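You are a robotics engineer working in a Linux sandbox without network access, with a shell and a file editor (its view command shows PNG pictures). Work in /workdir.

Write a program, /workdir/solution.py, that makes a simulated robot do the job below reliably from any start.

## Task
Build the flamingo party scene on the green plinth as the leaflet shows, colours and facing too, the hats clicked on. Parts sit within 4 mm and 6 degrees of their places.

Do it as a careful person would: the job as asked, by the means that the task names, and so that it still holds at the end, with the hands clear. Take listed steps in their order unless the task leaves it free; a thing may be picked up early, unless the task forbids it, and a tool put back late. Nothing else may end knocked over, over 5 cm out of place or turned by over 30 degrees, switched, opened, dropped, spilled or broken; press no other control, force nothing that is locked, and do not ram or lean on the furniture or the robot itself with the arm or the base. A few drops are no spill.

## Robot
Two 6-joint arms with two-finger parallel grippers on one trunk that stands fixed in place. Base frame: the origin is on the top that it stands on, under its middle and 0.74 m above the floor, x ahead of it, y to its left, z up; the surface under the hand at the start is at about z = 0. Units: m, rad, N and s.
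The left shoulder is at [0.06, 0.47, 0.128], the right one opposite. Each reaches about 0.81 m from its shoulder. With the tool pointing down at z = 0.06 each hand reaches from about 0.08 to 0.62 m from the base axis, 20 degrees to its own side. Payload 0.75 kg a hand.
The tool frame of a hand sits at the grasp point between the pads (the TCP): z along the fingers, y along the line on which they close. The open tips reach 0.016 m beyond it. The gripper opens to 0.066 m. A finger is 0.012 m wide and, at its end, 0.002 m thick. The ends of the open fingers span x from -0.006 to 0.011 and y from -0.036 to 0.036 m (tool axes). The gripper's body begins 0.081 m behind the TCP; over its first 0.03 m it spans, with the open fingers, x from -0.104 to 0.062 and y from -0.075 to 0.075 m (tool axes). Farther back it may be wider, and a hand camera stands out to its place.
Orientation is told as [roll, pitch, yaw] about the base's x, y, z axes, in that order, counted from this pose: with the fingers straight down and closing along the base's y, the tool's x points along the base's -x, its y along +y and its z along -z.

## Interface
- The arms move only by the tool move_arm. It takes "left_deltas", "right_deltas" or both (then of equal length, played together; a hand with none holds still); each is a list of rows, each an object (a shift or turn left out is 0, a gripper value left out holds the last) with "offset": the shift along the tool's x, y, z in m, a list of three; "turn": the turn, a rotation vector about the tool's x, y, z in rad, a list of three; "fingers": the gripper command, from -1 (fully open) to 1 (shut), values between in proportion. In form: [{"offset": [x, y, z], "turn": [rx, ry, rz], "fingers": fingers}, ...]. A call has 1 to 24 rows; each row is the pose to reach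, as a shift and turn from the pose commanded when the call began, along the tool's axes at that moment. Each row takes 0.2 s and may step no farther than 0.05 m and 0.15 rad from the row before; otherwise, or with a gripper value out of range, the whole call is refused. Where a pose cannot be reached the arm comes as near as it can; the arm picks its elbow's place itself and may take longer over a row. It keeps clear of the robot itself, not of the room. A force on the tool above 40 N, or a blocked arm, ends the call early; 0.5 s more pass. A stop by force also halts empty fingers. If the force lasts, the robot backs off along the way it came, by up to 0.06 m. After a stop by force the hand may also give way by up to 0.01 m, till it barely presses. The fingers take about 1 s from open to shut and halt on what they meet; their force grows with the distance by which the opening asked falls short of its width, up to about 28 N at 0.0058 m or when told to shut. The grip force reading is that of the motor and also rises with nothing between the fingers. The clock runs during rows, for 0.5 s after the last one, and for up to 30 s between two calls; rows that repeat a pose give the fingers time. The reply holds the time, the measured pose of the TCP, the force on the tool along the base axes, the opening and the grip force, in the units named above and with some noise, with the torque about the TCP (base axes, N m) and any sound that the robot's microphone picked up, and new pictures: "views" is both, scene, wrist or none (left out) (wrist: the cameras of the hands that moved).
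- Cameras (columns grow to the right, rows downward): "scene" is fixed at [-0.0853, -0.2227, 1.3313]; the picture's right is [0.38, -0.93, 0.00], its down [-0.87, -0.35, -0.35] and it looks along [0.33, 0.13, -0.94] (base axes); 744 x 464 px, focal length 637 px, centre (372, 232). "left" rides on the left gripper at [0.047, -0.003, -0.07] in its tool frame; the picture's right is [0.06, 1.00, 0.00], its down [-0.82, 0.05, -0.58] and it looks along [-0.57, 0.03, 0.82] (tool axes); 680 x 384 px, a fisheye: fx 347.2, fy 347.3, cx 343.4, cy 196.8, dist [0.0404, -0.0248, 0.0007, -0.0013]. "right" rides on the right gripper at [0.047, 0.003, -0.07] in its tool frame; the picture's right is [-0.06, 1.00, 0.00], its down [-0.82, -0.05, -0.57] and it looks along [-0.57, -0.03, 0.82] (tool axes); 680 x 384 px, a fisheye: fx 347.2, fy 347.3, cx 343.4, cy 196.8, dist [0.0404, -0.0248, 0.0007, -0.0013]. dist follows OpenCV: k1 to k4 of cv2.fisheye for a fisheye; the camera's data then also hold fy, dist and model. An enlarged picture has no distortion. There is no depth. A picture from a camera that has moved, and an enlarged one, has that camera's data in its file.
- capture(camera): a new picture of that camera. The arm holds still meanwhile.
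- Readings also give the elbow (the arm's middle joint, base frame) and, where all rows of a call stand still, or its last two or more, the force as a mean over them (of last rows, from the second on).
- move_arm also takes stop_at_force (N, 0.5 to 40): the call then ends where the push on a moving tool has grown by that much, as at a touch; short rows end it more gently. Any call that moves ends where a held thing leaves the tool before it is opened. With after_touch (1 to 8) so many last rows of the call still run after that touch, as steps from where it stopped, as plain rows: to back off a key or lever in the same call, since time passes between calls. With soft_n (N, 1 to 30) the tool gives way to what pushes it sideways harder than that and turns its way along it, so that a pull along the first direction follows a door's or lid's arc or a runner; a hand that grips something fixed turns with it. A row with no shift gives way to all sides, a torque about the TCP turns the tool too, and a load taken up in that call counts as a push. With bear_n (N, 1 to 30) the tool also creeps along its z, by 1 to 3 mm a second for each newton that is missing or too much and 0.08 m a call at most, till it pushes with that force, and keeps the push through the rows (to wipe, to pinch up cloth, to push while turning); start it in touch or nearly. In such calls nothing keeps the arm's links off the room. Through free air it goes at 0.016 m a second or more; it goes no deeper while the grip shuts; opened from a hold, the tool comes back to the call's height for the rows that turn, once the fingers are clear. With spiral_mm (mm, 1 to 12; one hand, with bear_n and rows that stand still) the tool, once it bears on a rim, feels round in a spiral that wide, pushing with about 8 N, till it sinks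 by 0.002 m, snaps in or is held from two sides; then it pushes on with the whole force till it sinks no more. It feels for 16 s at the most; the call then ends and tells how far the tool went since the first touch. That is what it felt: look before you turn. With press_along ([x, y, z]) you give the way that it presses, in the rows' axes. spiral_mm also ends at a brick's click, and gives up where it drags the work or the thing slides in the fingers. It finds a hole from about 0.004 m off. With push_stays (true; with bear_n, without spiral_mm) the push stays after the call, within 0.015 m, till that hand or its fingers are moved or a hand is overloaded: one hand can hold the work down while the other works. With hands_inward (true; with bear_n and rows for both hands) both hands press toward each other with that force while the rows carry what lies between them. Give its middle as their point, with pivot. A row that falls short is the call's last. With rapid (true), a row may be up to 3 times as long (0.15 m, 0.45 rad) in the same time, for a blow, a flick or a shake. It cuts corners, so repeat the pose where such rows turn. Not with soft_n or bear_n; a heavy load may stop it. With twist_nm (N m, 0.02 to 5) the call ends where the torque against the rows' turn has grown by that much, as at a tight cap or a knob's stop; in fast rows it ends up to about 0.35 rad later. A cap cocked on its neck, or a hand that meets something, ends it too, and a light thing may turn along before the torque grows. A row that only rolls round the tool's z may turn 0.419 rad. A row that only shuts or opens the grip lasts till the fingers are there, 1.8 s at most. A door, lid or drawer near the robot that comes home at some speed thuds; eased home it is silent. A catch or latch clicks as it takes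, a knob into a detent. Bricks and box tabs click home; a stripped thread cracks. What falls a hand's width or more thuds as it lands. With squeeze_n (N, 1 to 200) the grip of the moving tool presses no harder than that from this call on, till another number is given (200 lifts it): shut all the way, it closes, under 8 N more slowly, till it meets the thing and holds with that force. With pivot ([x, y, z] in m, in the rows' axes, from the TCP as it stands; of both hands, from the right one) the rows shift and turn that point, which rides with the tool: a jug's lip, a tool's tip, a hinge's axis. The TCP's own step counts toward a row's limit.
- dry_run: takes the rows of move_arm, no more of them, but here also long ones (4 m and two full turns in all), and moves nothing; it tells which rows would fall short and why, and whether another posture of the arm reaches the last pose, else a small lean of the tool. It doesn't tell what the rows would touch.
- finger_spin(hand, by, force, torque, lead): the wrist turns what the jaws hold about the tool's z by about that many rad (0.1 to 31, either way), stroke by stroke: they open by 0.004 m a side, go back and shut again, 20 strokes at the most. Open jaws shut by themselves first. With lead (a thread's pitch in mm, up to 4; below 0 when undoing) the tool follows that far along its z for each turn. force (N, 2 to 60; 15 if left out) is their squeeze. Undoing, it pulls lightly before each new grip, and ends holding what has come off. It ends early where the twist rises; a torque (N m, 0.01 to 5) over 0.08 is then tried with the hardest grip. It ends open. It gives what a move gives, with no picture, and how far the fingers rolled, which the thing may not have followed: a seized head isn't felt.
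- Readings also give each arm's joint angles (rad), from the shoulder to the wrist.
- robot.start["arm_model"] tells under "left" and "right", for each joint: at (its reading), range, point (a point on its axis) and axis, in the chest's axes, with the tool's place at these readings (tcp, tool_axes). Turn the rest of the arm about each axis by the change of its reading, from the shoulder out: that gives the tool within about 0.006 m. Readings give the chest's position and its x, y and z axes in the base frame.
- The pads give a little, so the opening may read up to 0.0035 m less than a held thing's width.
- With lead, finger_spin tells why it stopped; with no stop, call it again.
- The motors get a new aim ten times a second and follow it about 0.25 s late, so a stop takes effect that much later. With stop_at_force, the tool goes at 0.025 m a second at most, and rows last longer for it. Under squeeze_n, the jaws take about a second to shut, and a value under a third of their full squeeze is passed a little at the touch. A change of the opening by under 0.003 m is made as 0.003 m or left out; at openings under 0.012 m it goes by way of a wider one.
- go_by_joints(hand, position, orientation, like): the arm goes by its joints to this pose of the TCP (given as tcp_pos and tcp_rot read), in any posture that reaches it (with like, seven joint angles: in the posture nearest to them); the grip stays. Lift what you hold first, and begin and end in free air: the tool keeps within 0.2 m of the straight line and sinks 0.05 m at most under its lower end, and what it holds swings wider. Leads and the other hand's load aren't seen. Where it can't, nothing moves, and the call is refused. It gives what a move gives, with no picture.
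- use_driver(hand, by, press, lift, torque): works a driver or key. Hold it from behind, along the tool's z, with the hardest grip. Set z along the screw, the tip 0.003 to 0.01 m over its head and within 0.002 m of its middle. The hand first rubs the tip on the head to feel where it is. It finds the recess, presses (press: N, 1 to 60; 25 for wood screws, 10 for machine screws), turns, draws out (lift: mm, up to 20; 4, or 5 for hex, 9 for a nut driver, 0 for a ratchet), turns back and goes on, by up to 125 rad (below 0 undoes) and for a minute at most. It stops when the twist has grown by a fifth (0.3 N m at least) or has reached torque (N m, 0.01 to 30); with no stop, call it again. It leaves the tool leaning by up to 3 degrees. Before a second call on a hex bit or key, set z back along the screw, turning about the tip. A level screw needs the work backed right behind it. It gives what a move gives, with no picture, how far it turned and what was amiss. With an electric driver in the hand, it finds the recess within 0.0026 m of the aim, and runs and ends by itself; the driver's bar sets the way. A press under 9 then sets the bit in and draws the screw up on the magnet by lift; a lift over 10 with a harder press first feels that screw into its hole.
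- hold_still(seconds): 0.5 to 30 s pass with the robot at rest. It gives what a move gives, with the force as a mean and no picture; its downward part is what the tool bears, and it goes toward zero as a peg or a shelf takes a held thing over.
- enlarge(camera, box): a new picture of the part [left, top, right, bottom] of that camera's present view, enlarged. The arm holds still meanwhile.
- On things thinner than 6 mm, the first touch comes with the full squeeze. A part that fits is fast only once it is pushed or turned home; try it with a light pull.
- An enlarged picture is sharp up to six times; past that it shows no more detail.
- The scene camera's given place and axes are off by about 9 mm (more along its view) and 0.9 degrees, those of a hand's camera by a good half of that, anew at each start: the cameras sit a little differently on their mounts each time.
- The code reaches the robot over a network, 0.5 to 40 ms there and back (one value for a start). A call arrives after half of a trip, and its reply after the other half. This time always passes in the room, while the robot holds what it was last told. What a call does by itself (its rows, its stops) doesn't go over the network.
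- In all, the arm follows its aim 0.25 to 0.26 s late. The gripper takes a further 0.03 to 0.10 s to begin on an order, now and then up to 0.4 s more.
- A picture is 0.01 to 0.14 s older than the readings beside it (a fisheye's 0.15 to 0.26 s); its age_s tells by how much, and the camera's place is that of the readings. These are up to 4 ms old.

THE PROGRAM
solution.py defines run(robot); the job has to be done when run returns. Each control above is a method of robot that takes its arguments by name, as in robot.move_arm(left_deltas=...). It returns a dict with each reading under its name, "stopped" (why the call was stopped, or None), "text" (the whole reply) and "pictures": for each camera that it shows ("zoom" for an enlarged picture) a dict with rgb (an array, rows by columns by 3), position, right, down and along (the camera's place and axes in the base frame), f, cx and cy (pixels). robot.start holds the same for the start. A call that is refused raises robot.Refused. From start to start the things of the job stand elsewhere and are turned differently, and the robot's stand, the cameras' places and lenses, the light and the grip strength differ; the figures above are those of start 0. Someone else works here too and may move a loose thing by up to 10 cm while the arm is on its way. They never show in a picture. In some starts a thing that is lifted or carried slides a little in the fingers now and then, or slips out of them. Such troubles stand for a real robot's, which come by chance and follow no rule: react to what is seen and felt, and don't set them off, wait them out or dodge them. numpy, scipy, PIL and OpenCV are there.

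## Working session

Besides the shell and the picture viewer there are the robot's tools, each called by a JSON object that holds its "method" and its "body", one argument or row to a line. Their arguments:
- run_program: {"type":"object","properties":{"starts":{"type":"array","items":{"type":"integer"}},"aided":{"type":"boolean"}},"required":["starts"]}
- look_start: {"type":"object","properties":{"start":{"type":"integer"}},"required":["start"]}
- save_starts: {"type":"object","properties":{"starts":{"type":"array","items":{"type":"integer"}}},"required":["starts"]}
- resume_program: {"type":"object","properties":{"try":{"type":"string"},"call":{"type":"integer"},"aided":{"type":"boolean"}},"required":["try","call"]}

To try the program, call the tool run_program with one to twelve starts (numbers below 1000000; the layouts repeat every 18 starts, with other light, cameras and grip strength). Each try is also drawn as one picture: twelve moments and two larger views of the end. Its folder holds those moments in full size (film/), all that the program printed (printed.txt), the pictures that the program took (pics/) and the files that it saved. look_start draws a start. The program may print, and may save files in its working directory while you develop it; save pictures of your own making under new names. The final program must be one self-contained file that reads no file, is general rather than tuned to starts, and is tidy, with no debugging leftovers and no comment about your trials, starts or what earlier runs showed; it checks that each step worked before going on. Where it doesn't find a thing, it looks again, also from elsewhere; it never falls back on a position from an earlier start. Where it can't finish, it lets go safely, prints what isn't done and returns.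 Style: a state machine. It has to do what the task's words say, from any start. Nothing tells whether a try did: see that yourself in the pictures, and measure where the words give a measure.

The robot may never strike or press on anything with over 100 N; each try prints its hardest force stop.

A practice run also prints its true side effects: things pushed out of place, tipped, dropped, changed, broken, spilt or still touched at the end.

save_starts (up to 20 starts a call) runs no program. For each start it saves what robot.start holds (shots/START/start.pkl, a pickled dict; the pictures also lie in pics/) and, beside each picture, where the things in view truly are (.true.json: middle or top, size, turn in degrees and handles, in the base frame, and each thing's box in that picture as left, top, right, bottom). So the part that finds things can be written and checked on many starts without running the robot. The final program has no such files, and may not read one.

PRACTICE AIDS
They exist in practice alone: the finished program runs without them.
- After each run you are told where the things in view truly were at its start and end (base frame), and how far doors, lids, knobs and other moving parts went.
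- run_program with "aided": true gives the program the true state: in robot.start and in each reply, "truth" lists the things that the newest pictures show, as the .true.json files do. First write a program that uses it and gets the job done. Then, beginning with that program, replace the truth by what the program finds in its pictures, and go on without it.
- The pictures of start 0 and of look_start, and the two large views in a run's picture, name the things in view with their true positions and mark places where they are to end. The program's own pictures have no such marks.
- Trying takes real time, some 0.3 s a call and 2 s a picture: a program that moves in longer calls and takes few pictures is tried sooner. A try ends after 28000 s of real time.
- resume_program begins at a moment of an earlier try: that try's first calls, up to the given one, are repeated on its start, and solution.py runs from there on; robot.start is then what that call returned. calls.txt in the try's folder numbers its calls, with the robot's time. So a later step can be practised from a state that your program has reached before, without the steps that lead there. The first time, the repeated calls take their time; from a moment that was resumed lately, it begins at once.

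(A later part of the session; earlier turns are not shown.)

```bash
cd /workdir && cat $(ls -d runs/*_start103 | tail -1)/dev.txt
```

```text
start [0.3741, -0.3504, 0.1159] [-1.0, -1.2, 4.7] 0.019 grasp error [-0.   -0.01 -0.97 -0.16  2.28 -1.98]
== 545 lift purple tall balloon t=0 cpu=1
tilt [-4.56 -4.42 94.29] [-46.76  48.25   0.  ]
tilt [ 0.4  -0.15 95.36] [-1.63 -4.22  0.  ]
lift [ 0.33 -0.24 15.37] [1.1, 1.8, -6.5]
lift [ 0.75 -0.33 31.37] [0.5, -0.7, -7.0]
== 548 carry purple tall balloon t=1014 cpu=1
== 549 measure purple tall balloon t=1019 cpu=1
in hand [ 2.01 -0.24 -0.21  7.44 -3.56  0.  ] 0.938 0 plinth [265.13 -43.95] 2.11
== 554 insert purple tall balloon t=1027 cpu=1
   hover [-1.21 -1.49 -0.   -2.23  2.02 -0.19] 4.94 0.11
   hover [-0.86 -0.08 -0.    0.34  3.6  -1.11] 7.324 0.713
   hover [ 0.57  1.29 -0.   -2.18  3.15 -1.49] 9.24 0.337
   hover [-0.17  0.44 -0.   -5.22  4.84  0.15] 6.923 0.928
  touch [-0.17  0.44  0.15] [-0.78 -0.29 -2.6 ] [-4.1, -9.8, -1.2]
  push 9.1 0.0 [-1.19 -0.01 -9.71  0.84  3.46 -1.05] [6.7, 18.0, 0.7] []
  push 14.0 1 [  1.13   0.15 -13.14   2.9   -6.75  -0.11] [-1.1, -1.9, 6.8] []
== 561 lean purple tall balloon t=1037 cpu=1
tilt [ 0.47 -0.02 95.36] [-0.26 47.48  0.01]
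tilt [ 4.31 -1.22 95.23] [-12.8    7.14   0.67]
tilt [ 4.45 -0.32 95.3 ] [-3.35  5.64  0.18]
== 563 release purple tall balloon t=1039 cpu=1
sits purple tall balloon 0.917 [-0.68 -1.12  0.94 -9.13  6.02 -0.01]
```

```bash
cd /workdir && ls && wc -l src/*.py && diff -r src bak/033 && echo same
```

```text
__pycache__
a.txt
audit.py
b.txt
bak
base0.py
build.py
c1.py
c2.py
cache
cal0.py
colour_stats.py
dev0.py
dev1.py
dyn.py
e10.py
e6.py
e7.py
e8.py
e9.py
ed.py
exp
fin.py
find_test.py
fitshape.py
insp.py
job103.pkl
kin0.py
lean.py
lean2.py
lg.py
lib.py
lifts.pkl
lifts.py
lint.py
loc_test.py
mc.py
mc2.py
meas.py
mem.log
mk103.py
o1.txt
o2.txt
p1.txt
p2.txt
pics
plan_test.py
rec.py
reg.py
reg2.py
reg_a.pkl
reg_b.pkl
runs
sb.py
shots
slides.py
solution.py
src
st.py
start0
stops.py
t.py
t1.py
t2.py
t3.py
tools.py
tp.py
tr.py
tz.py
v.py
v1.py
v2.py
v3.py
v4.py
v5.py
v6.py
v7.py
v8.py
v82.py
vis0.py
viz
   171 src/a_geometry.py
   108 src/b_kinematics.py
   145 src/c_camera.py
   137 src/d_arm.py
   218 src/e_plinth.py
   200 src/f_shapes.py
   183 src/g_seeing.py
   315 src/h_scene.py
   307 src/i_planning.py
   108 src/j_landing.py
   501 src/k_job.py
  2393 total
same
```

```bash
cd /workdir && cat src/k_job.py
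```

```text
# -------------------------------------------------------- the state machine

# The first look round, for the left hand (mirrored for the right): the point of the table looked at,
# azimuth and elevation of the line of sight, its length, and the camera's roll.
SURVEY = [(0.31, 0.0, -75, 50, 0.30, 0), (0.31, 0.0, -50, 70, 0.3, -70), (0.31, 0.0, -30, 65, 0.30, 0),
          (0.31, 0.0, -50, 70, 0.3, 60), (0.31, 0.0, -5, 55, 0.28, 0), (0.42, 0.1, -10, 70, 0.3, 0),
          (0.42, 0.2, 0, 50, 0.33, 0), (0.42, 0.33, 25, 60, 0.3, 0), (0.42, 0.36, -30, 75, 0.3, 0),
          (0.42, 0.2, -40, 70, 0.3, 0), (0.2, 0.12, -60, 75, 0.33, 0), (0.17, 0.1, -120, 65, 0.33, 0),
          (0.15, 0.22, -115, 75, 0.33, 0), (0.2, 0.33, -90, 70, 0.33, 0), (0.22, 0.4, -40, 85, 0.33, 0),
          (0.26, 0.46, 15, 70, 0.33, 0)]
# Where a lost part is looked for.
SEARCH = np.c_[(*combinations((0.13, 0.29, 0.45), (-0.36, -0.18, 0, 0.18, 0.34)), np.full(15, 0.02))]
PATIENCE = 8    # setbacks with one part before it is left undone
HOVER = 12 * MM
LEAN = 3 * DEG  # how far a stick tips towards a side of its hole
DRAG = 13       # N; a rising hand reads less than that from its joints' friction alone


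def cube(middle, half):
    return middle + half * np.r_[np.eye(3), -np.eye(3)]


class Job:
    """Each state is a method that does its step, checks it, and returns the next state."""

    def __init__(self, robot):
        self.arms = [Arm(robot, side) for side in SHOULDERS]
        self.arms[0].other, self.arms[1].other = self.arms[::-1]
        self.scene = self.part = self.grip = self.landing = None
        self.place = None       # where the part is to be put down, if not in its seat
        self.way = None         # the joint angles on the last stretch to the part
        self.holding = False
        self.views = []
        self.shunned = []       # the camera's places before setbacks
        self.setbacks = 0
        self.inspected = False
        self.reviewed = False   # since the last inspection
        self.finishing = 0      # tries at ending safely

    # ---- helpers

    def loaded_hand(self):
        return self.grip.hand(self.scene.obstacles(self.part), self.part.shape)

    def park(self, *arms):
        """Takes the arms to rest, fingers open. One that finds no path lets the other go first and backs out."""
        for second_try, arm in itertools.product((False, True), sorted(arms, key=lambda arm: -arm.tool[2, 3])):
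            hand, rest = Hand(arm, self.scene.obstacles(), arm.opening), rest_joints(arm)
            if np.abs(arm.q - rest).max() > 0.1:
                if second_try:
                    self.withdraw(hand)
                    hand.go(rest)
                elif route := hand.route(arm.q, rest):
                    arm.follow(*route)
            if second_try and arm.opening < OPEN - 3 * MM:
                arm.grip(OPEN)

    def nearest_arm(self, point):
        """The nearer of the arms whose hands are empty."""
        if self.holding:
            return self.grip.arm.other
        return min(self.arms, key=lambda arm: norm(SHOULDERS[arm.side] - point))

    def look_at(self, arm, sights, elevations, distances, frame_points=None, unknown=np.zeros((0, 16))):
        """Views of the sights from two sides, enlarged to the frame's points if there are any."""
        obstacles, screens, views = np.r_[self.scene.obstacles(), unknown], self.scene.obstacles(self.part), []
        for route in viewpoints(arm, obstacles, sights, screens, elevations, distances, self.shunned[-4:]):
            arm.follow(*route, hold=3)
            views.append(arm.look() if frame_points is None else arm.zoom(frame_points))
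        return views

    def look_from_above(self, arm, target, clearance):
        """Views of a stretch of table, with the hand kept over whatever may stand there."""
        return self.look_at(arm, cube(target * [1, 1, 0] + 0.04 * Z, 0.02), (65, 50, 80),
                            max(0.22, clearance + 0.1) + np.array([0, 0.06, 0.12]),
                            unknown=box(pose(0.45 * X), (0.22, 0.6, clearance)))

    def check_hold(self):
        """Follows the held part with the hand, and makes sure that it is still there."""
        self.part.T = self.grip.arm.tool @ inv(self.grip.G)
        if not 0.3 * self.grip.width < self.grip.arm.opening < self.grip.opening - 2 * MM:
            self.holding = False
            raise Setback(f"the {self.part} is not in the hand")

    def doubt_stand(self):
        """The first time that an untouched part is off its place, what it stands on may have been moved."""
        if not (self.part.handled or self.part.missed):
            self.part.missed = True
            raise Displaced(f"the {self.part} has been moved", 0.25)

    def withdraw(self, hand, rise=0.0):
        if len(way := hand.retreat(rise)):
            hand.arm.follow(way, pace=0.5)

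    def tilt(self, pivot, wanted):
        """Tips a held stick about the pivot till it points the wanted way in the pivot's frame."""
        arm = self.grip.arm
        for _ in range(3):
            swing = np.cross(unit(apply(inv(pivot), self.part.heart)[0]), wanted)
            log("tilt", 1000 * apply(inv(pivot), self.part.heart)[0], 1000 * swing)
            if norm(swing) < LEAN / 4:
                break
            arm.follow(arm.joints_for(pivot @ from_twist(np.r_[0, 0, 0, swing]) @ inv(pivot) @ arm.tool), hold=2)
            self.check_hold()

    def let_go(self):
        arm = self.grip.arm
        arm.follow(arm.q)
        arm.grip(self.grip.opening)
        self.holding = False
        self.withdraw(self.grip.hand(self.scene.obstacles()))

    def give_up_hold(self):
        """Lets go; a part that is still held is first lowered as far as there is room."""
        arm = self.grip.arm
        if self.holding:
            self.holding = False
            way = arm.joints_for(shifted(arm.tool, np.outer(np.arange(0, 0.4, 0.006), -Z)))
            way = way[np.logical_and.accumulate(self.loaded_hand().room(way) > 0)]
            if len(way):
                arm.follow(way, hold=2)
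                self.check_hold()
        self.let_go()

    def hover_over(self, poses, height):
        """Carries the part to that height over the easiest of the poses that there is room for."""
        hand, grip, arm = self.loaded_hand(), self.grip, self.grip.arm
        targets = shifted(poses @ grip.G, height * Z)
        apart = norm(to_twist(inv(targets) @ arm.tool) / np.repeat([0.03, 0.3], 3), axis=1)
        least_room = -min(2 + 2 * grip.setbacks, 7) * MM      # the hand's balls have that much to spare
        if apart.min() < 1 and len(grip.easiest(poses[[apart.argmin()]], hand.obstacles, least_room)):
            arm.follow(*arm.joints_for(shifted(targets[apart.argmin()], [8 * MM * Z, 0 * Z])), hold=2)
            return True
        self.park(arm.other)
        if hand.room(arm.q)[0] < FREE / 2:
            self.withdraw(hand, LIFT - HOVER)
        for T in grip.easiest(poses, hand.obstacles, least_room)[:5]:
            way = hand.way_out(shifted(T @ grip.G, height * Z), LIFT - HOVER)
            route = way is not None and hand.route(arm.q, way[-1])
            if route:
                arm.follow(*route, way[::-1], hold=2)
                return True
        return False

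    def seat_points(self):
        """Points round the part and its seat, for a picture of both."""
        return np.r_[apply(self.part.T, self.part.shape.corners.clip(None, 0.12)),
                     cube(self.scene.mouth(self.part)[:3, 3], 0.035)]

    def seen_in_seat(self):
        """Whether the other hand's camera shows the part in its seat."""
        part, scene = self.part, self.scene
        self.views = [self.grip.arm.other.zoom(self.seat_points())]
        scene.register(self.views)
        seat = nearest_turn(scene.goal(part), part.shape, part.T)
        if part.shape.top_heavy:
            seat = pose(seat[:3, 3], part.T[:3, :3])
        fit = fit_outline(part, seat, self.views, scene.obstacles(part), (5, 3, 1.5, 1), (2 * MM, 0.04))
        log("sits", str(part), float(fit.support), 1000 * to_twist(inv(seat) @ fit.T))
        sight = unit(seat[:3, 3] - self.views[0].eye)
        T = shifted(fit.T, sight * (sight @ (seat - fit.T)[:3, 3]))     # one view tells little about the distance
        if fit.support > 0.3 and scene.in_seat(part, T):
            part.T = T
            return True
        return False

    # ---- states

    def survey(self):
        """Looks round with both hands, calibrates them on the plinth and finds the things.
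        After a setback, the looks come from other sides."""
        views = []
        for arm in self.arms:
            arm.follow(rest_joints(arm))
        for arm in self.arms[::-1]:
            mirror = np.sign(SHOULDERS[arm.side][1])
            for x, y, azimuth, elevation, distance, roll in SURVEY:
                target = np.array([x, y * mirror if y else -0.04, 0.02])
                azimuth = mirror * (azimuth - 6 * self.setbacks)
                arm.follow(arm.sighting(target, azimuth * DEG, elevation * DEG, distance, mirror * roll * DEG), hold=2)
                views.append(arm.look())
            arm.follow(rest_joints(arm))
        self.scene = Scene(calibrate(self.arms, views), views)
        self.scene.find(self.scene.parts, views)
        self.scene.find_studs(views)
        return self.choose

    def choose(self):
        """Takes up the next part in the leaflet's order; parts with no known place are looked for first."""
        waiting = [part for part in self.scene.parts if not part.seated and part.setbacks < PATIENCE
                   and (part.bearer is None or part.bearer.setbacks < PATIENCE)]
        missing = [part for part in waiting if part.T is None]
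        self.part, self.grip, self.place = (missing + waiting + [None])[0], None, None
        self.views = []
        if missing:
            return self.search
        if self.reviewed or not (waiting or self.inspected):
            return self.inspect
        return self.locate if waiting else self.finish

    def search(self):
        """Looks for a lost part, first where it was last seen, then farther and farther from there."""
        part, scene = self.part, self.scene
        missing = [other for other in scene.parts if other.T is None]
        clearance = RACK_TOP + max(other.shape.height for other in missing)
        first = scene.plinth[:3, 3] if part.lost_at is None else part.lost_at
        views = []
        for target in [first, *sorted(SEARCH, key=lambda target: norm(target - first))]:
            arm = self.nearest_arm(target)
            self.park(*self.arms if not views else [arm.other])
            try:
                views += self.look_from_above(arm, target, clearance)
            except Setback:
                continue
            scene.find([other for other in missing if other.T is None], views[-6:])
            if part.T is not None:
                return self.choose
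        raise Setback(f"the {part} was not found", PATIENCE / 3)

    def locate(self):
        """Takes a close look at the part."""
        part, scene = self.part, self.scene
        self.park(*self.arms)
        grip, known = direct_grip(scene, part, self.arms, scene.obstacles(part)), part.T
        extent = norm(part.shape.corners - part.shape.heart, axis=1).max() + 0.012
        self.views = self.look_at(grip.arm if grip else self.nearest_arm(part.heart),
                                  apply(part.T, part.shape.mark_points * [0, 1, 1]), (50, 35, 65, 80),
                                  max(0.17, 2.3 * extent) + np.array([0, 0.05, 0.11]), cube(part.heart, extent))
        scene.find([part], self.views)
        found, part.T = part.T, known
        if found is None or norm(apply(found, part.shape.heart) - part.heart) > 12 * MM:
            self.doubt_stand()
        if found is None:
            self.park(*self.arms)
            part.lose()
            raise Setback(f"the {part} is not where it was")
        part.T, part.seated = found, scene.sits_right(part, found)
        return self.choose if part.seated else self.plan

    def plan(self):
        """Picks the hand and its grip."""
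        self.grip, self.place = best_grip(self.scene, self.part, self.arms)
        log("grip", self.grip.arm.side, 1000 * apply(self.grip.G, [0.0025, 0, 0.016])[0], self.grip.G[:3, 2], 1000 * self.grip.opening, float(self.grip.cost), self.place is not None)
        return self.approach

    def approach(self):
        """Brings the hand before the part and lets its own camera see that the part is still there."""
        part, scene, grip = self.part, self.scene, self.grip
        self.park(grip.arm.other)
        hand, planned = grip.hand(scene.obstacles()), part.heart
        way = hand.way_out(scene.grounded(part) @ grip.G)
        if way is None:
            raise Setback(f"there is no room to reach the {part}")
        grip.arm.grip(grip.opening)
        hand.go(way[-1], hold=3)
        view = grip.arm.zoom(np.r_[apply(part.T, part.shape.corners), cube(part.heart, 0.02)])
        view.play = 0.3 * MM
        self.views.append(view)
        alone = fit_outline(part, part.T, [view], scene.obstacles(part), (4, 2.5, 1.5), (2 * MM, 0.02))
        fit = fit_outline(part, alone.T, self.views, scene.obstacles(part), (3, 2, 1))
        log("approach", float(alone.support), float(fit.support), 1000 * (apply(fit.T, part.shape.heart)[0] - part.heart))
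        if alone.support < 0.15:
            self.doubt_stand()
            raise Setback(f"the {part} is no longer where it was")
        part.T = fit.T if part.shape.turns else shifted(part.T, apply(fit.T, part.shape.heart)[0] - planned)
        tools = grip.arm.tool_at(way[::-1])
        self.way = grip.arm.joints_for(shifted(tools, (scene.grounded(part) @ grip.G - tools[-1])[:3, 3]))
        return self.grasp

    def grasp(self):
        """Takes the part; one that is in its seat already only has to be set right."""
        part, grip, arm = self.part, self.grip, self.grip.arm
        arm.follow(self.way, pace=0.4, hold=2)
        log("grasp error", 1000 * to_twist(inv(part.T @ grip.G) @ arm.tool))
        arm.grip(0)
        log("width", arm.opening, arm.reply[arm.side + "_grasp_force"])
        grip.G = inv(part.T) @ arm.tool
        self.holding, part.handled, self.landing = True, True, Landing(grip, part.shape)
        self.check_hold()
        if (part.bearer or part.shape.top_heavy) and self.scene.in_seat(part, part.T):
            self.landing.aim_at(self.scene.mouth(part), part.T)
            return self.click if part.bearer else self.lean
        return self.lift

    def lift(self):
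        """Draws the part up. A stick that leans may bind in its hole and take the rack along, so it is
        set upright first. A part that feels heavy all the same is let down and taken anew."""
        part, arm = self.part, self.grip.arm
        if part.shape.top_heavy and part.T[2, 2] > np.cos(3 * LEAN):
            self.tilt(pose(apply(part.T, part.shape.depth / 2 * Z)[0]), Z)
        start = arm.q
        for stretch in filter(len, np.split(self.loaded_hand().retreat(LIFT), [3])):
            arm.follow(stretch, pace=0.5)
            log("lift", 1000 * (arm.tool - arm.tool_at(start))[:3, 3], arm.reply[arm.side + "_ft_force"])
            if arm.reply[arm.side + "_ft_force"][2] < -DRAG:
                self.holding = False
                arm.follow(start, pace=0.1, hold=2)
                raise Setback(f"the {part} did not come free")
        self.check_hold()
        return self.carry if self.place is None else self.put_down

    def put_down(self):
        """Lays the part on the bare table, to be taken anew."""
        grip, arm = self.grip, self.grip.arm
        if not self.hover_over(self.place[None], HOVER):
            self.place = better_place(self.scene, self.part, grip, self.arms)
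            raise Setback(f"there is no room to put the {self.part} down")
        self.check_hold()
        tips = hand_balls(round(grip.opening, 3))[:FINGER_BALLS]
        sunk = -gaps(self.scene.floors, apply(self.place @ grip.G, tips[:, :3]), tips[:, 3]).min()
        arm.follow(arm.joints_for(shifted(self.place @ grip.G, (1 * MM + max(sunk, 0)) * Z)), pace=0.1, hold=2)
        self.check_hold()
        self.let_go()
        self.part.put_downs += 1
        if self.part.put_downs > 2 and not self.finishing:
            raise Setback(f"the {self.part} had to be put down again and again")
        return self.choose

    def carry(self):
        """Brings the part over its seat."""
        part, scene = self.part, self.scene
        if not self.hover_over(seated_poses(scene.goal(part), part.shape), part.shape.depth + HOVER):
            if part.shape.turns != 1 or self.grip.setbacks > 2.5:   # a flat part may topple when it is put down
                self.place = better_place(scene, part, self.grip, self.arms)
            raise Setback(f"there is no room to bring the {part} to its seat")
        self.check_hold()
        return self.measure

    def measure(self):
        """The other hand looks where the seat is, and how the part lies in the fingers."""
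        part, scene, grip = self.part, self.scene, self.grip
        ends, body = np.outer((-1, 1), part.shape.span * Y), np.outer((0.15, 0.3), part.shape.height * Z)
        sights = np.r_[apply(scene.mouth(part), ends + 1 * MM * Z), apply(part.T, np.r_[ends, body])]
        self.views = self.look_at(grip.arm.other, sights, (30, 20, 40, 52), (0.16, 0.2, 0.26, 0.33), self.seat_points())
        self.check_hold()
        unsure = 2 - (scene.register_on(part.bearer, self.views) if part.bearer else scene.register(self.views))
        views = [view.carried(grip.arm.tool) for view in self.views]
        fit = fit_in_hand(part, grip.arm.tool, views, scene.obstacles(part))
        change = to_twist(inv(part.T) @ fit.T)
        log("in hand", 1000 * change, float(fit.support), unsure, "plinth", 1000 * scene.plinth[:2, 3], 1000 * scene.plinth[1, 0])
        if fit.support < 0.35:
            raise Setback(f"the {part} could not be made out in the hand", 0.7)
        part.T, grip.G = fit.T, inv(fit.T) @ grip.arm.tool
        if norm(change[3:5]) > 0.07 or norm(change[:3]) > 7 * MM:
            raise Setback(f"the {part} has moved in the fingers", 0.25)
        if unsure == 2 and grip.setbacks > 0.4:
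            raise Displaced("the plinth is not where it was")
        if unsure == 2 or unsure and grip.setbacks < 0.9:
            raise Setback(f"the seat of the {part} was not seen from two sides", 0.5)
        return self.insert

    def insert(self):
        """Lets the part's foot down into its seat."""
        part, landing = self.part, self.landing
        landing.aim_at(self.scene.mouth(part), part.T)
        if not landing.touch_down():
            raise Setback(f"the {part} did not find its way in", 0.4)
        if part.bearer:
            return self.click
        home = landing.slide_home()
        self.check_hold()
        if not (home or self.seen_in_seat()):
            self.withdraw(self.loaded_hand(), LIFT)
            raise Setback(f"the {part} stuck on its way in")
        return self.lean if part.shape.top_heavy else self.release

    def click(self):
        """Presses a hat home. On its peg it counts as put down: a pull might lift the bearer with it."""
        self.holding = False
        self.part.clicked = self.landing.click_home()
        self.check_hold()
        if not self.part.clicked:
            raise Setback(f"the {self.part} was not heard to click on", PATIENCE / 3)
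        return self.release

    def lean(self):
        """A tall stick tips over in its square hole, too far if into a corner. So it is leant on a side."""
        pivot = self.scene.mouth(self.part) @ pose(-self.part.shape.depth / 2 * Z)
        sides = np.array([X, Y, -X, -Y])
        self.tilt(pivot, Z + LEAN * sides[(sides @ apply(inv(pivot), self.part.heart)[0]).argmax()])
        return self.release

    def release(self):
        """Lets go, and looks whether the part stays in its seat."""
        self.let_go()
        self.part.seated, self.inspected = self.seen_in_seat(), False
        if not self.part.seated:
            raise Setback(f"the {self.part} was not seen in its seat")
        return self.choose

    def recover(self):
        """After a setback: goes on with a part that is still held, else lets go and starts afresh."""
        part = self.part
        if self.holding:
            self.check_hold()
            if gaps(self.scene.floors, apply(part.T, part.shape.corners)).min() < 3 * MM:
                self.withdraw(self.loaded_hand(), LIFT)
            take_anew = self.grip.setbacks > 2.5 and part.shape.turns != 1
            if self.place is None and (take_anew or part.setbacks >= PATIENCE):
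                self.place = better_place(self.scene, part, self.grip, self.arms)
            if part.setbacks < PATIENCE + 2:
                return self.carry if self.place is None else self.put_down
        if self.grip:
            self.give_up_hold()
        return self.choose

    def review(self):
        """Looks from above where the plinth, the racks and the mat have got to; a hand with a part makes way.
        Without the plinth the job ends: the hands could not even keep clear of it."""
        scene, views = self.scene, []
        if self.holding:
            self.withdraw(self.loaded_hand(), LIFT)
            self.park(self.grip.arm.other)
            self.loaded_hand().go(rest_joints(self.grip.arm))
            self.check_hold()
        else:
            self.park(*self.arms)
        for _ in range(3):
            for target in (scene.plinth[:3, 3], *scene.racks[:, :3]):
                arm = self.nearest_arm(target)
                if not self.holding:
                    self.park(arm.other)
                try:
                    views += self.look_from_above(arm, target, RACK_TOP + max(p.shape.height for p in scene.parts))
                except Setback:
                    continue
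            if scene.find_plinth(views):
                scene.follow_stands(views)
                self.reviewed = any(part.seated for part in scene.parts)
                return self.recover if self.holding else self.choose
            self.shunned += [view.eye for view in views[::-1]]
        print("The plinth was not found.")
        return self.finish

    def inspect(self):
        """A look at all that is built. A part that no longer shows in its seat gets its turn again."""
        scene, views = self.scene, []
        tops = np.vstack([apply(scene.goal(part), (part.shape.height + 3 * MM) * Z)
                          for part in scene.parts if part.bearer is None])
        reviewed, self.reviewed, self.inspected = self.reviewed, False, True
        for arm in self.arms:
            self.park(*self.arms)
            views += self.look_at(arm, tops, (35, 25, 50), (0.26, 0.32), np.r_[tops, apply(scene.plinth, RIMS)])
        if not scene.register(views) and not reviewed:
            raise Displaced("the plinth is not where it was")
        for part in (part for part in scene.parts if part.seated):
            score, T = scene.try_pose(part, part.T, views)
            log("inspect", str(part), float(score), 1000 * to_twist(inv(scene.goal(part)) @ T))
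            if score > 0.25:
                part.T = T
            if score <= 0.25 or not scene.sits_right(part, T):
                part.seated, part.trouble, part.setbacks = False, "it was not seen in its seat", part.setbacks + 1.5
        return self.choose

    def finish(self):
        """Lets go of whatever is held, as low as may be, and takes the hands away."""
        self.finishing += 1
        if self.holding and self.finishing == 1:
            self.place = better_place(self.scene, self.part, self.grip, self.arms)
            if self.place is not None:
                self.put_down()
        if self.grip:
            self.give_up_hold()
        self.park(*self.arms)
        return None

    def after(self, setback):
        """Counts the setback and gives the state to go on with."""
        self.setbacks += setback.weight
        self.shunned += [view.eye for view in self.views[:2]]
        if self.part:
            self.part.setbacks += setback.weight
            self.part.trouble = str(setback)
        if self.grip:
            self.grip.setbacks += setback.weight
        if self.scene is None:
            print(f"The first look round failed: {setback}.")
            return self.survey if self.setbacks < 3 else None
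        if self.finishing or self.setbacks > 6 * PATIENCE:
            return self.finish if self.finishing < 3 else None
        return self.review if isinstance(setback, Displaced) else self.recover

    def report(self):
        undone = [part for part in (self.scene.parts if self.scene else kit()) if not part.seated]
        for part in undone:
            print(f"Not done: the {part} is not in its place ({part.trouble}).")
        if not undone:
            print("The scene is built.")


def run(robot):
    job = Job(robot)
    state = job.survey
    while state:
        try:
            state = state()
        except Setback as setback:
            state = job.after(setback)
        except (ValueError, IndexError, cv2.error) as error:
            state = job.after(Setback(f"a reckoning failed: {error}"))
    job.report()
```

```bash
cd /workdir && cat src/d_arm.py && cat exp/jam2.py && cat build.py && ls runs | tail -12
```

```text
# -------------------------------------------------------------------- arms

class Arm:
    """One arm. Its joint angles q are the true ones: the readings plus calibrated offsets."""

    def __init__(self, robot, side):
        self.robot, self.side, self.other = robot, side, None
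        self.lens = robot.start["pictures"][side]
        self.given_mount = inv(forward(side, read_joints(robot.start, side))[2]) @ camera_pose(self.lens)
        self.mount, self.offsets, self.base = self.given_mount, np.zeros(6), np.eye(4)
        self.blind = np.zeros(self.lens["rgb"].shape[:2], "u1")
        self.gains = white_balance([self.lens["rgb"]])
        self.aim = None     # the commanded joint angles, while they are known
        self.heard_snap = False
        self.read(robot.start)

    @property
    def q(self):
        return self.reading + self.offsets

    @property
    def tool(self):
        return self.tool_at(self.q)

    def tool_at(self, q):
        return self.base @ forward(self.side, q)[2]

    def joints_for(self, T):
        return inverse(self.side, inv(self.base) @ T)

    def can_take(self, q):
        """Whether the joints can take these angles. One that has come to rest beyond its limit may stay there."""
        low, high = np.minimum(JOINTS_LOW, self.reading - 0.002), np.maximum(JOINTS_HIGH, self.reading + 0.002)
        return ((q - self.offsets > low) & (q - self.offsets < high)).all(-1)

    def read(self, reply):
        self.reading = read_joints(reply, self.side)
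        self.opening = reply[self.side + "_grip_width"]
        self.reply = reply

    def call(self, control, **arguments):
        try:
            reply = getattr(self.robot, control)(**arguments)
        except self.robot.Refused as refusal:
            raise Setback(f"{control} was refused: {refusal}") from refusal
        self.read(reply)
        self.other.read(reply)
        self.heard_snap |= bool(re.search("heard:.*(snap|click)", reply["text"]))
        return reply

    def anchor(self):
        """Rows count from the commanded pose; this call makes that pose a known one."""
        aim = self.reading + friction_lag(self.side, self.reading, 0)
        T = forward(self.side, aim)[2]
        angles = Rotation.from_matrix(T[:3, :3] @ FINGERS_DOWN).as_euler("xyz")
        self.call("go_by_joints", hand=self.side, position=T[:3, 3].tolist(), orientation=angles.tolist(),
                  like=list(self.reply[self.side + "_joint angles"]))
        self.aim = aim

    def aim_for(self, q, way):
        return q - self.offsets + friction_lag(self.side, q, way)

    def steps(self, a, b, pace=1.0):
        """Aims from a to b, as far apart as rows may be."""
        for n in itertools.count(1):
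            aims = np.linspace(a, b, n + 1)
            T = forward(self.side, aims)[2]
            shift, spin = norm(to_twist(inv(T[:-1]) @ T[1:]).reshape(-1, 2, 3), axis=2).max(0)
            if shift < 0.048 * pace and spin < 0.145 * pace:
                return list(aims[1:])

    def move(self, rows):
        """One call of rows. If the arm is stopped on the way, the commanded poses are lost."""
        aim, self.aim = self.aim, None
        reply = self.call("move_arm", **{self.side + "_deltas": rows})
        if reply["stopped"] or "out of reach" in reply["text"]:
            self.other.aim = None
            raise Setback(f"the {self.side} arm was stopped: {reply['stopped'] or 'out of reach'}")
        self.aim = aim

    def send(self, aims):
        """Plays the aims as rows, which count from the commanded pose."""
        while len(aims):
            twists = to_twist(inv(forward(self.side, self.aim)[2]) @ forward(self.side, aims[:24])[2])
            count = np.argmax(np.r_[norm(twists[:, 3:], axis=1) > 2.4, True])
            self.move([{"offset": twist[:3].tolist(), "turn": twist[3:].tolist()} for twist in twists[:count]])
            self.aim, aims = aims[count - 1], aims[count:]

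    def follow(self, *legs, pace=1.0, hold=1):
        """Moves through legs of joint angles, pausing after each so as not to cut the corner."""
        if self.aim is None:
            self.anchor()
        aims, start = [self.aim], self.q
        for leg in map(np.atleast_2d, legs):
            for q in leg:
                aims += self.steps(aims[-1], self.aim_for(q, np.clip((q - start) / 0.005, -1, 1)), pace)
            aims, start = aims + aims[-1:], leg[-1]
        self.send(aims[1:-1] + aims[-1:] * hold)

    def grip(self, opening):
        """Opens the fingers so wide; 0 shuts them with all their force."""
        self.move([{"fingers": float(np.clip(1 - 2 * opening / OPEN, -1, 1))}] * 2)

    def in_sight(self, points):
        """Whether points, given in the camera's frame, show beside the open fingers."""
        size = np.array(self.blind.shape[::-1])
        pixels = np.round(to_pixels(self.lens, points)).astype(int)
        within = pixels.clip(0, size - 1)
        return (pixels == within).all(-1) & (self.blind[within[..., 1], within[..., 0]] == 0)

    def look(self):
        return View(self, self.robot.capture(camera=self.side)["pictures"][self.side])

    def zoom(self, points):
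        """An enlarged picture that holds the points."""
        pixels = to_pixels(self.lens, apply(inv(self.tool @ self.mount), points))
        size = np.array(self.lens["rgb"].shape[1::-1])
        half = np.clip(np.ptp(pixels, axis=0).max() / 2, 57, size[1] / 2)
        middle = np.clip((pixels.min(0) + pixels.max(0)) / 2, half, size - half)
        frame_box = [int(v) for v in np.r_[middle - half, middle + half]]
        return View(self, self.robot.enlarge(camera=self.side, box=frame_box)["pictures"]["zoom"])

    def sighting(self, target, azimuth, elevation, distance, roll=0.0, above=0.25):
        """Joint angles from which the camera sees the target, so far above the picture's middle."""
        eye = pose(target - heading(azimuth, -elevation) * np.asarray(distance)[..., None])
        level = pose(axes=np.c_[Y, Z, X])
        camera = eye @ turn(2, azimuth) @ turn(1, elevation) @ level @ turn(2, roll) @ turn(0, -above)
        return self.joints_for(camera @ inv(self.mount))

    def boxes(self, q=None):
        """This arm as obstacles."""
        elbow, wrist, tool = forward(self.side, self.q if q is None else q)
        shoulder = SHOULDERS[self.side]
        return np.vstack([capsule(shoulder * [1, 1, 0], shoulder, 0.07), capsule(shoulder, elbow, 0.06),
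                          capsule(elbow, wrist, 0.045), moved(self.base @ tool, hand_boxes(self.opening))])


TILT=True
def main(robot):
    job,name=restore('/workdir/job103.pkl',robot);[a.read(robot.start) for a in job.arms]
    part,grip=job.part,job.grip;arm=grip.arm
    log('start',robot.start['right_tcp_pos'],robot.start['right_ft_force'],robot.start['right_grip_width'],'grasp error',1000*to_twist(inv(part.T@grip.G)@arm.tool))
    grip.G=inv(part.T)@arm.tool;job.holding,part.handled,job.landing=True,True,Landing(grip,part.shape)
    tilt=Job.tilt;skip=[not TILT]
    def staged(self,pivot,wanted):
        if skip[0]: skip[0]=False
        else: tilt(self,pivot,wanted)
    Job.tilt=staged
    state=job.lift
    while state and not part.seated:
        try: state=step(job,state,robot)
        except Setback as s:
            log('!! SETBACK',s);state=job.after(s)
    job.park(*job.arms)
import glob,sys,re
def lib(): return ''.join(open(f).read() for f in sorted(glob.glob('/workdir/src/*.py')))
if __name__=='__main__':
    open('/workdir/lib.py','w').write(lib())
    if len(sys.argv)>1:
        if sys.argv[1]=='final': text=re.sub(r'(?m)^ *log\(.*\n','',lib()).rstrip()+'\n'
        else: text=lib().rstrip()+'\n\n\n'+open('/workdir/rec.py').read()+'\n\n'+open(sys.argv[1]).read()
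        open('/workdir/solution.py','w').write(text)
039_start107
039_start108
039_start109
039_start110
039_start111
039_start112
039_start113
039_start114
040_start103
041_start85
043_start103
044_start103
```

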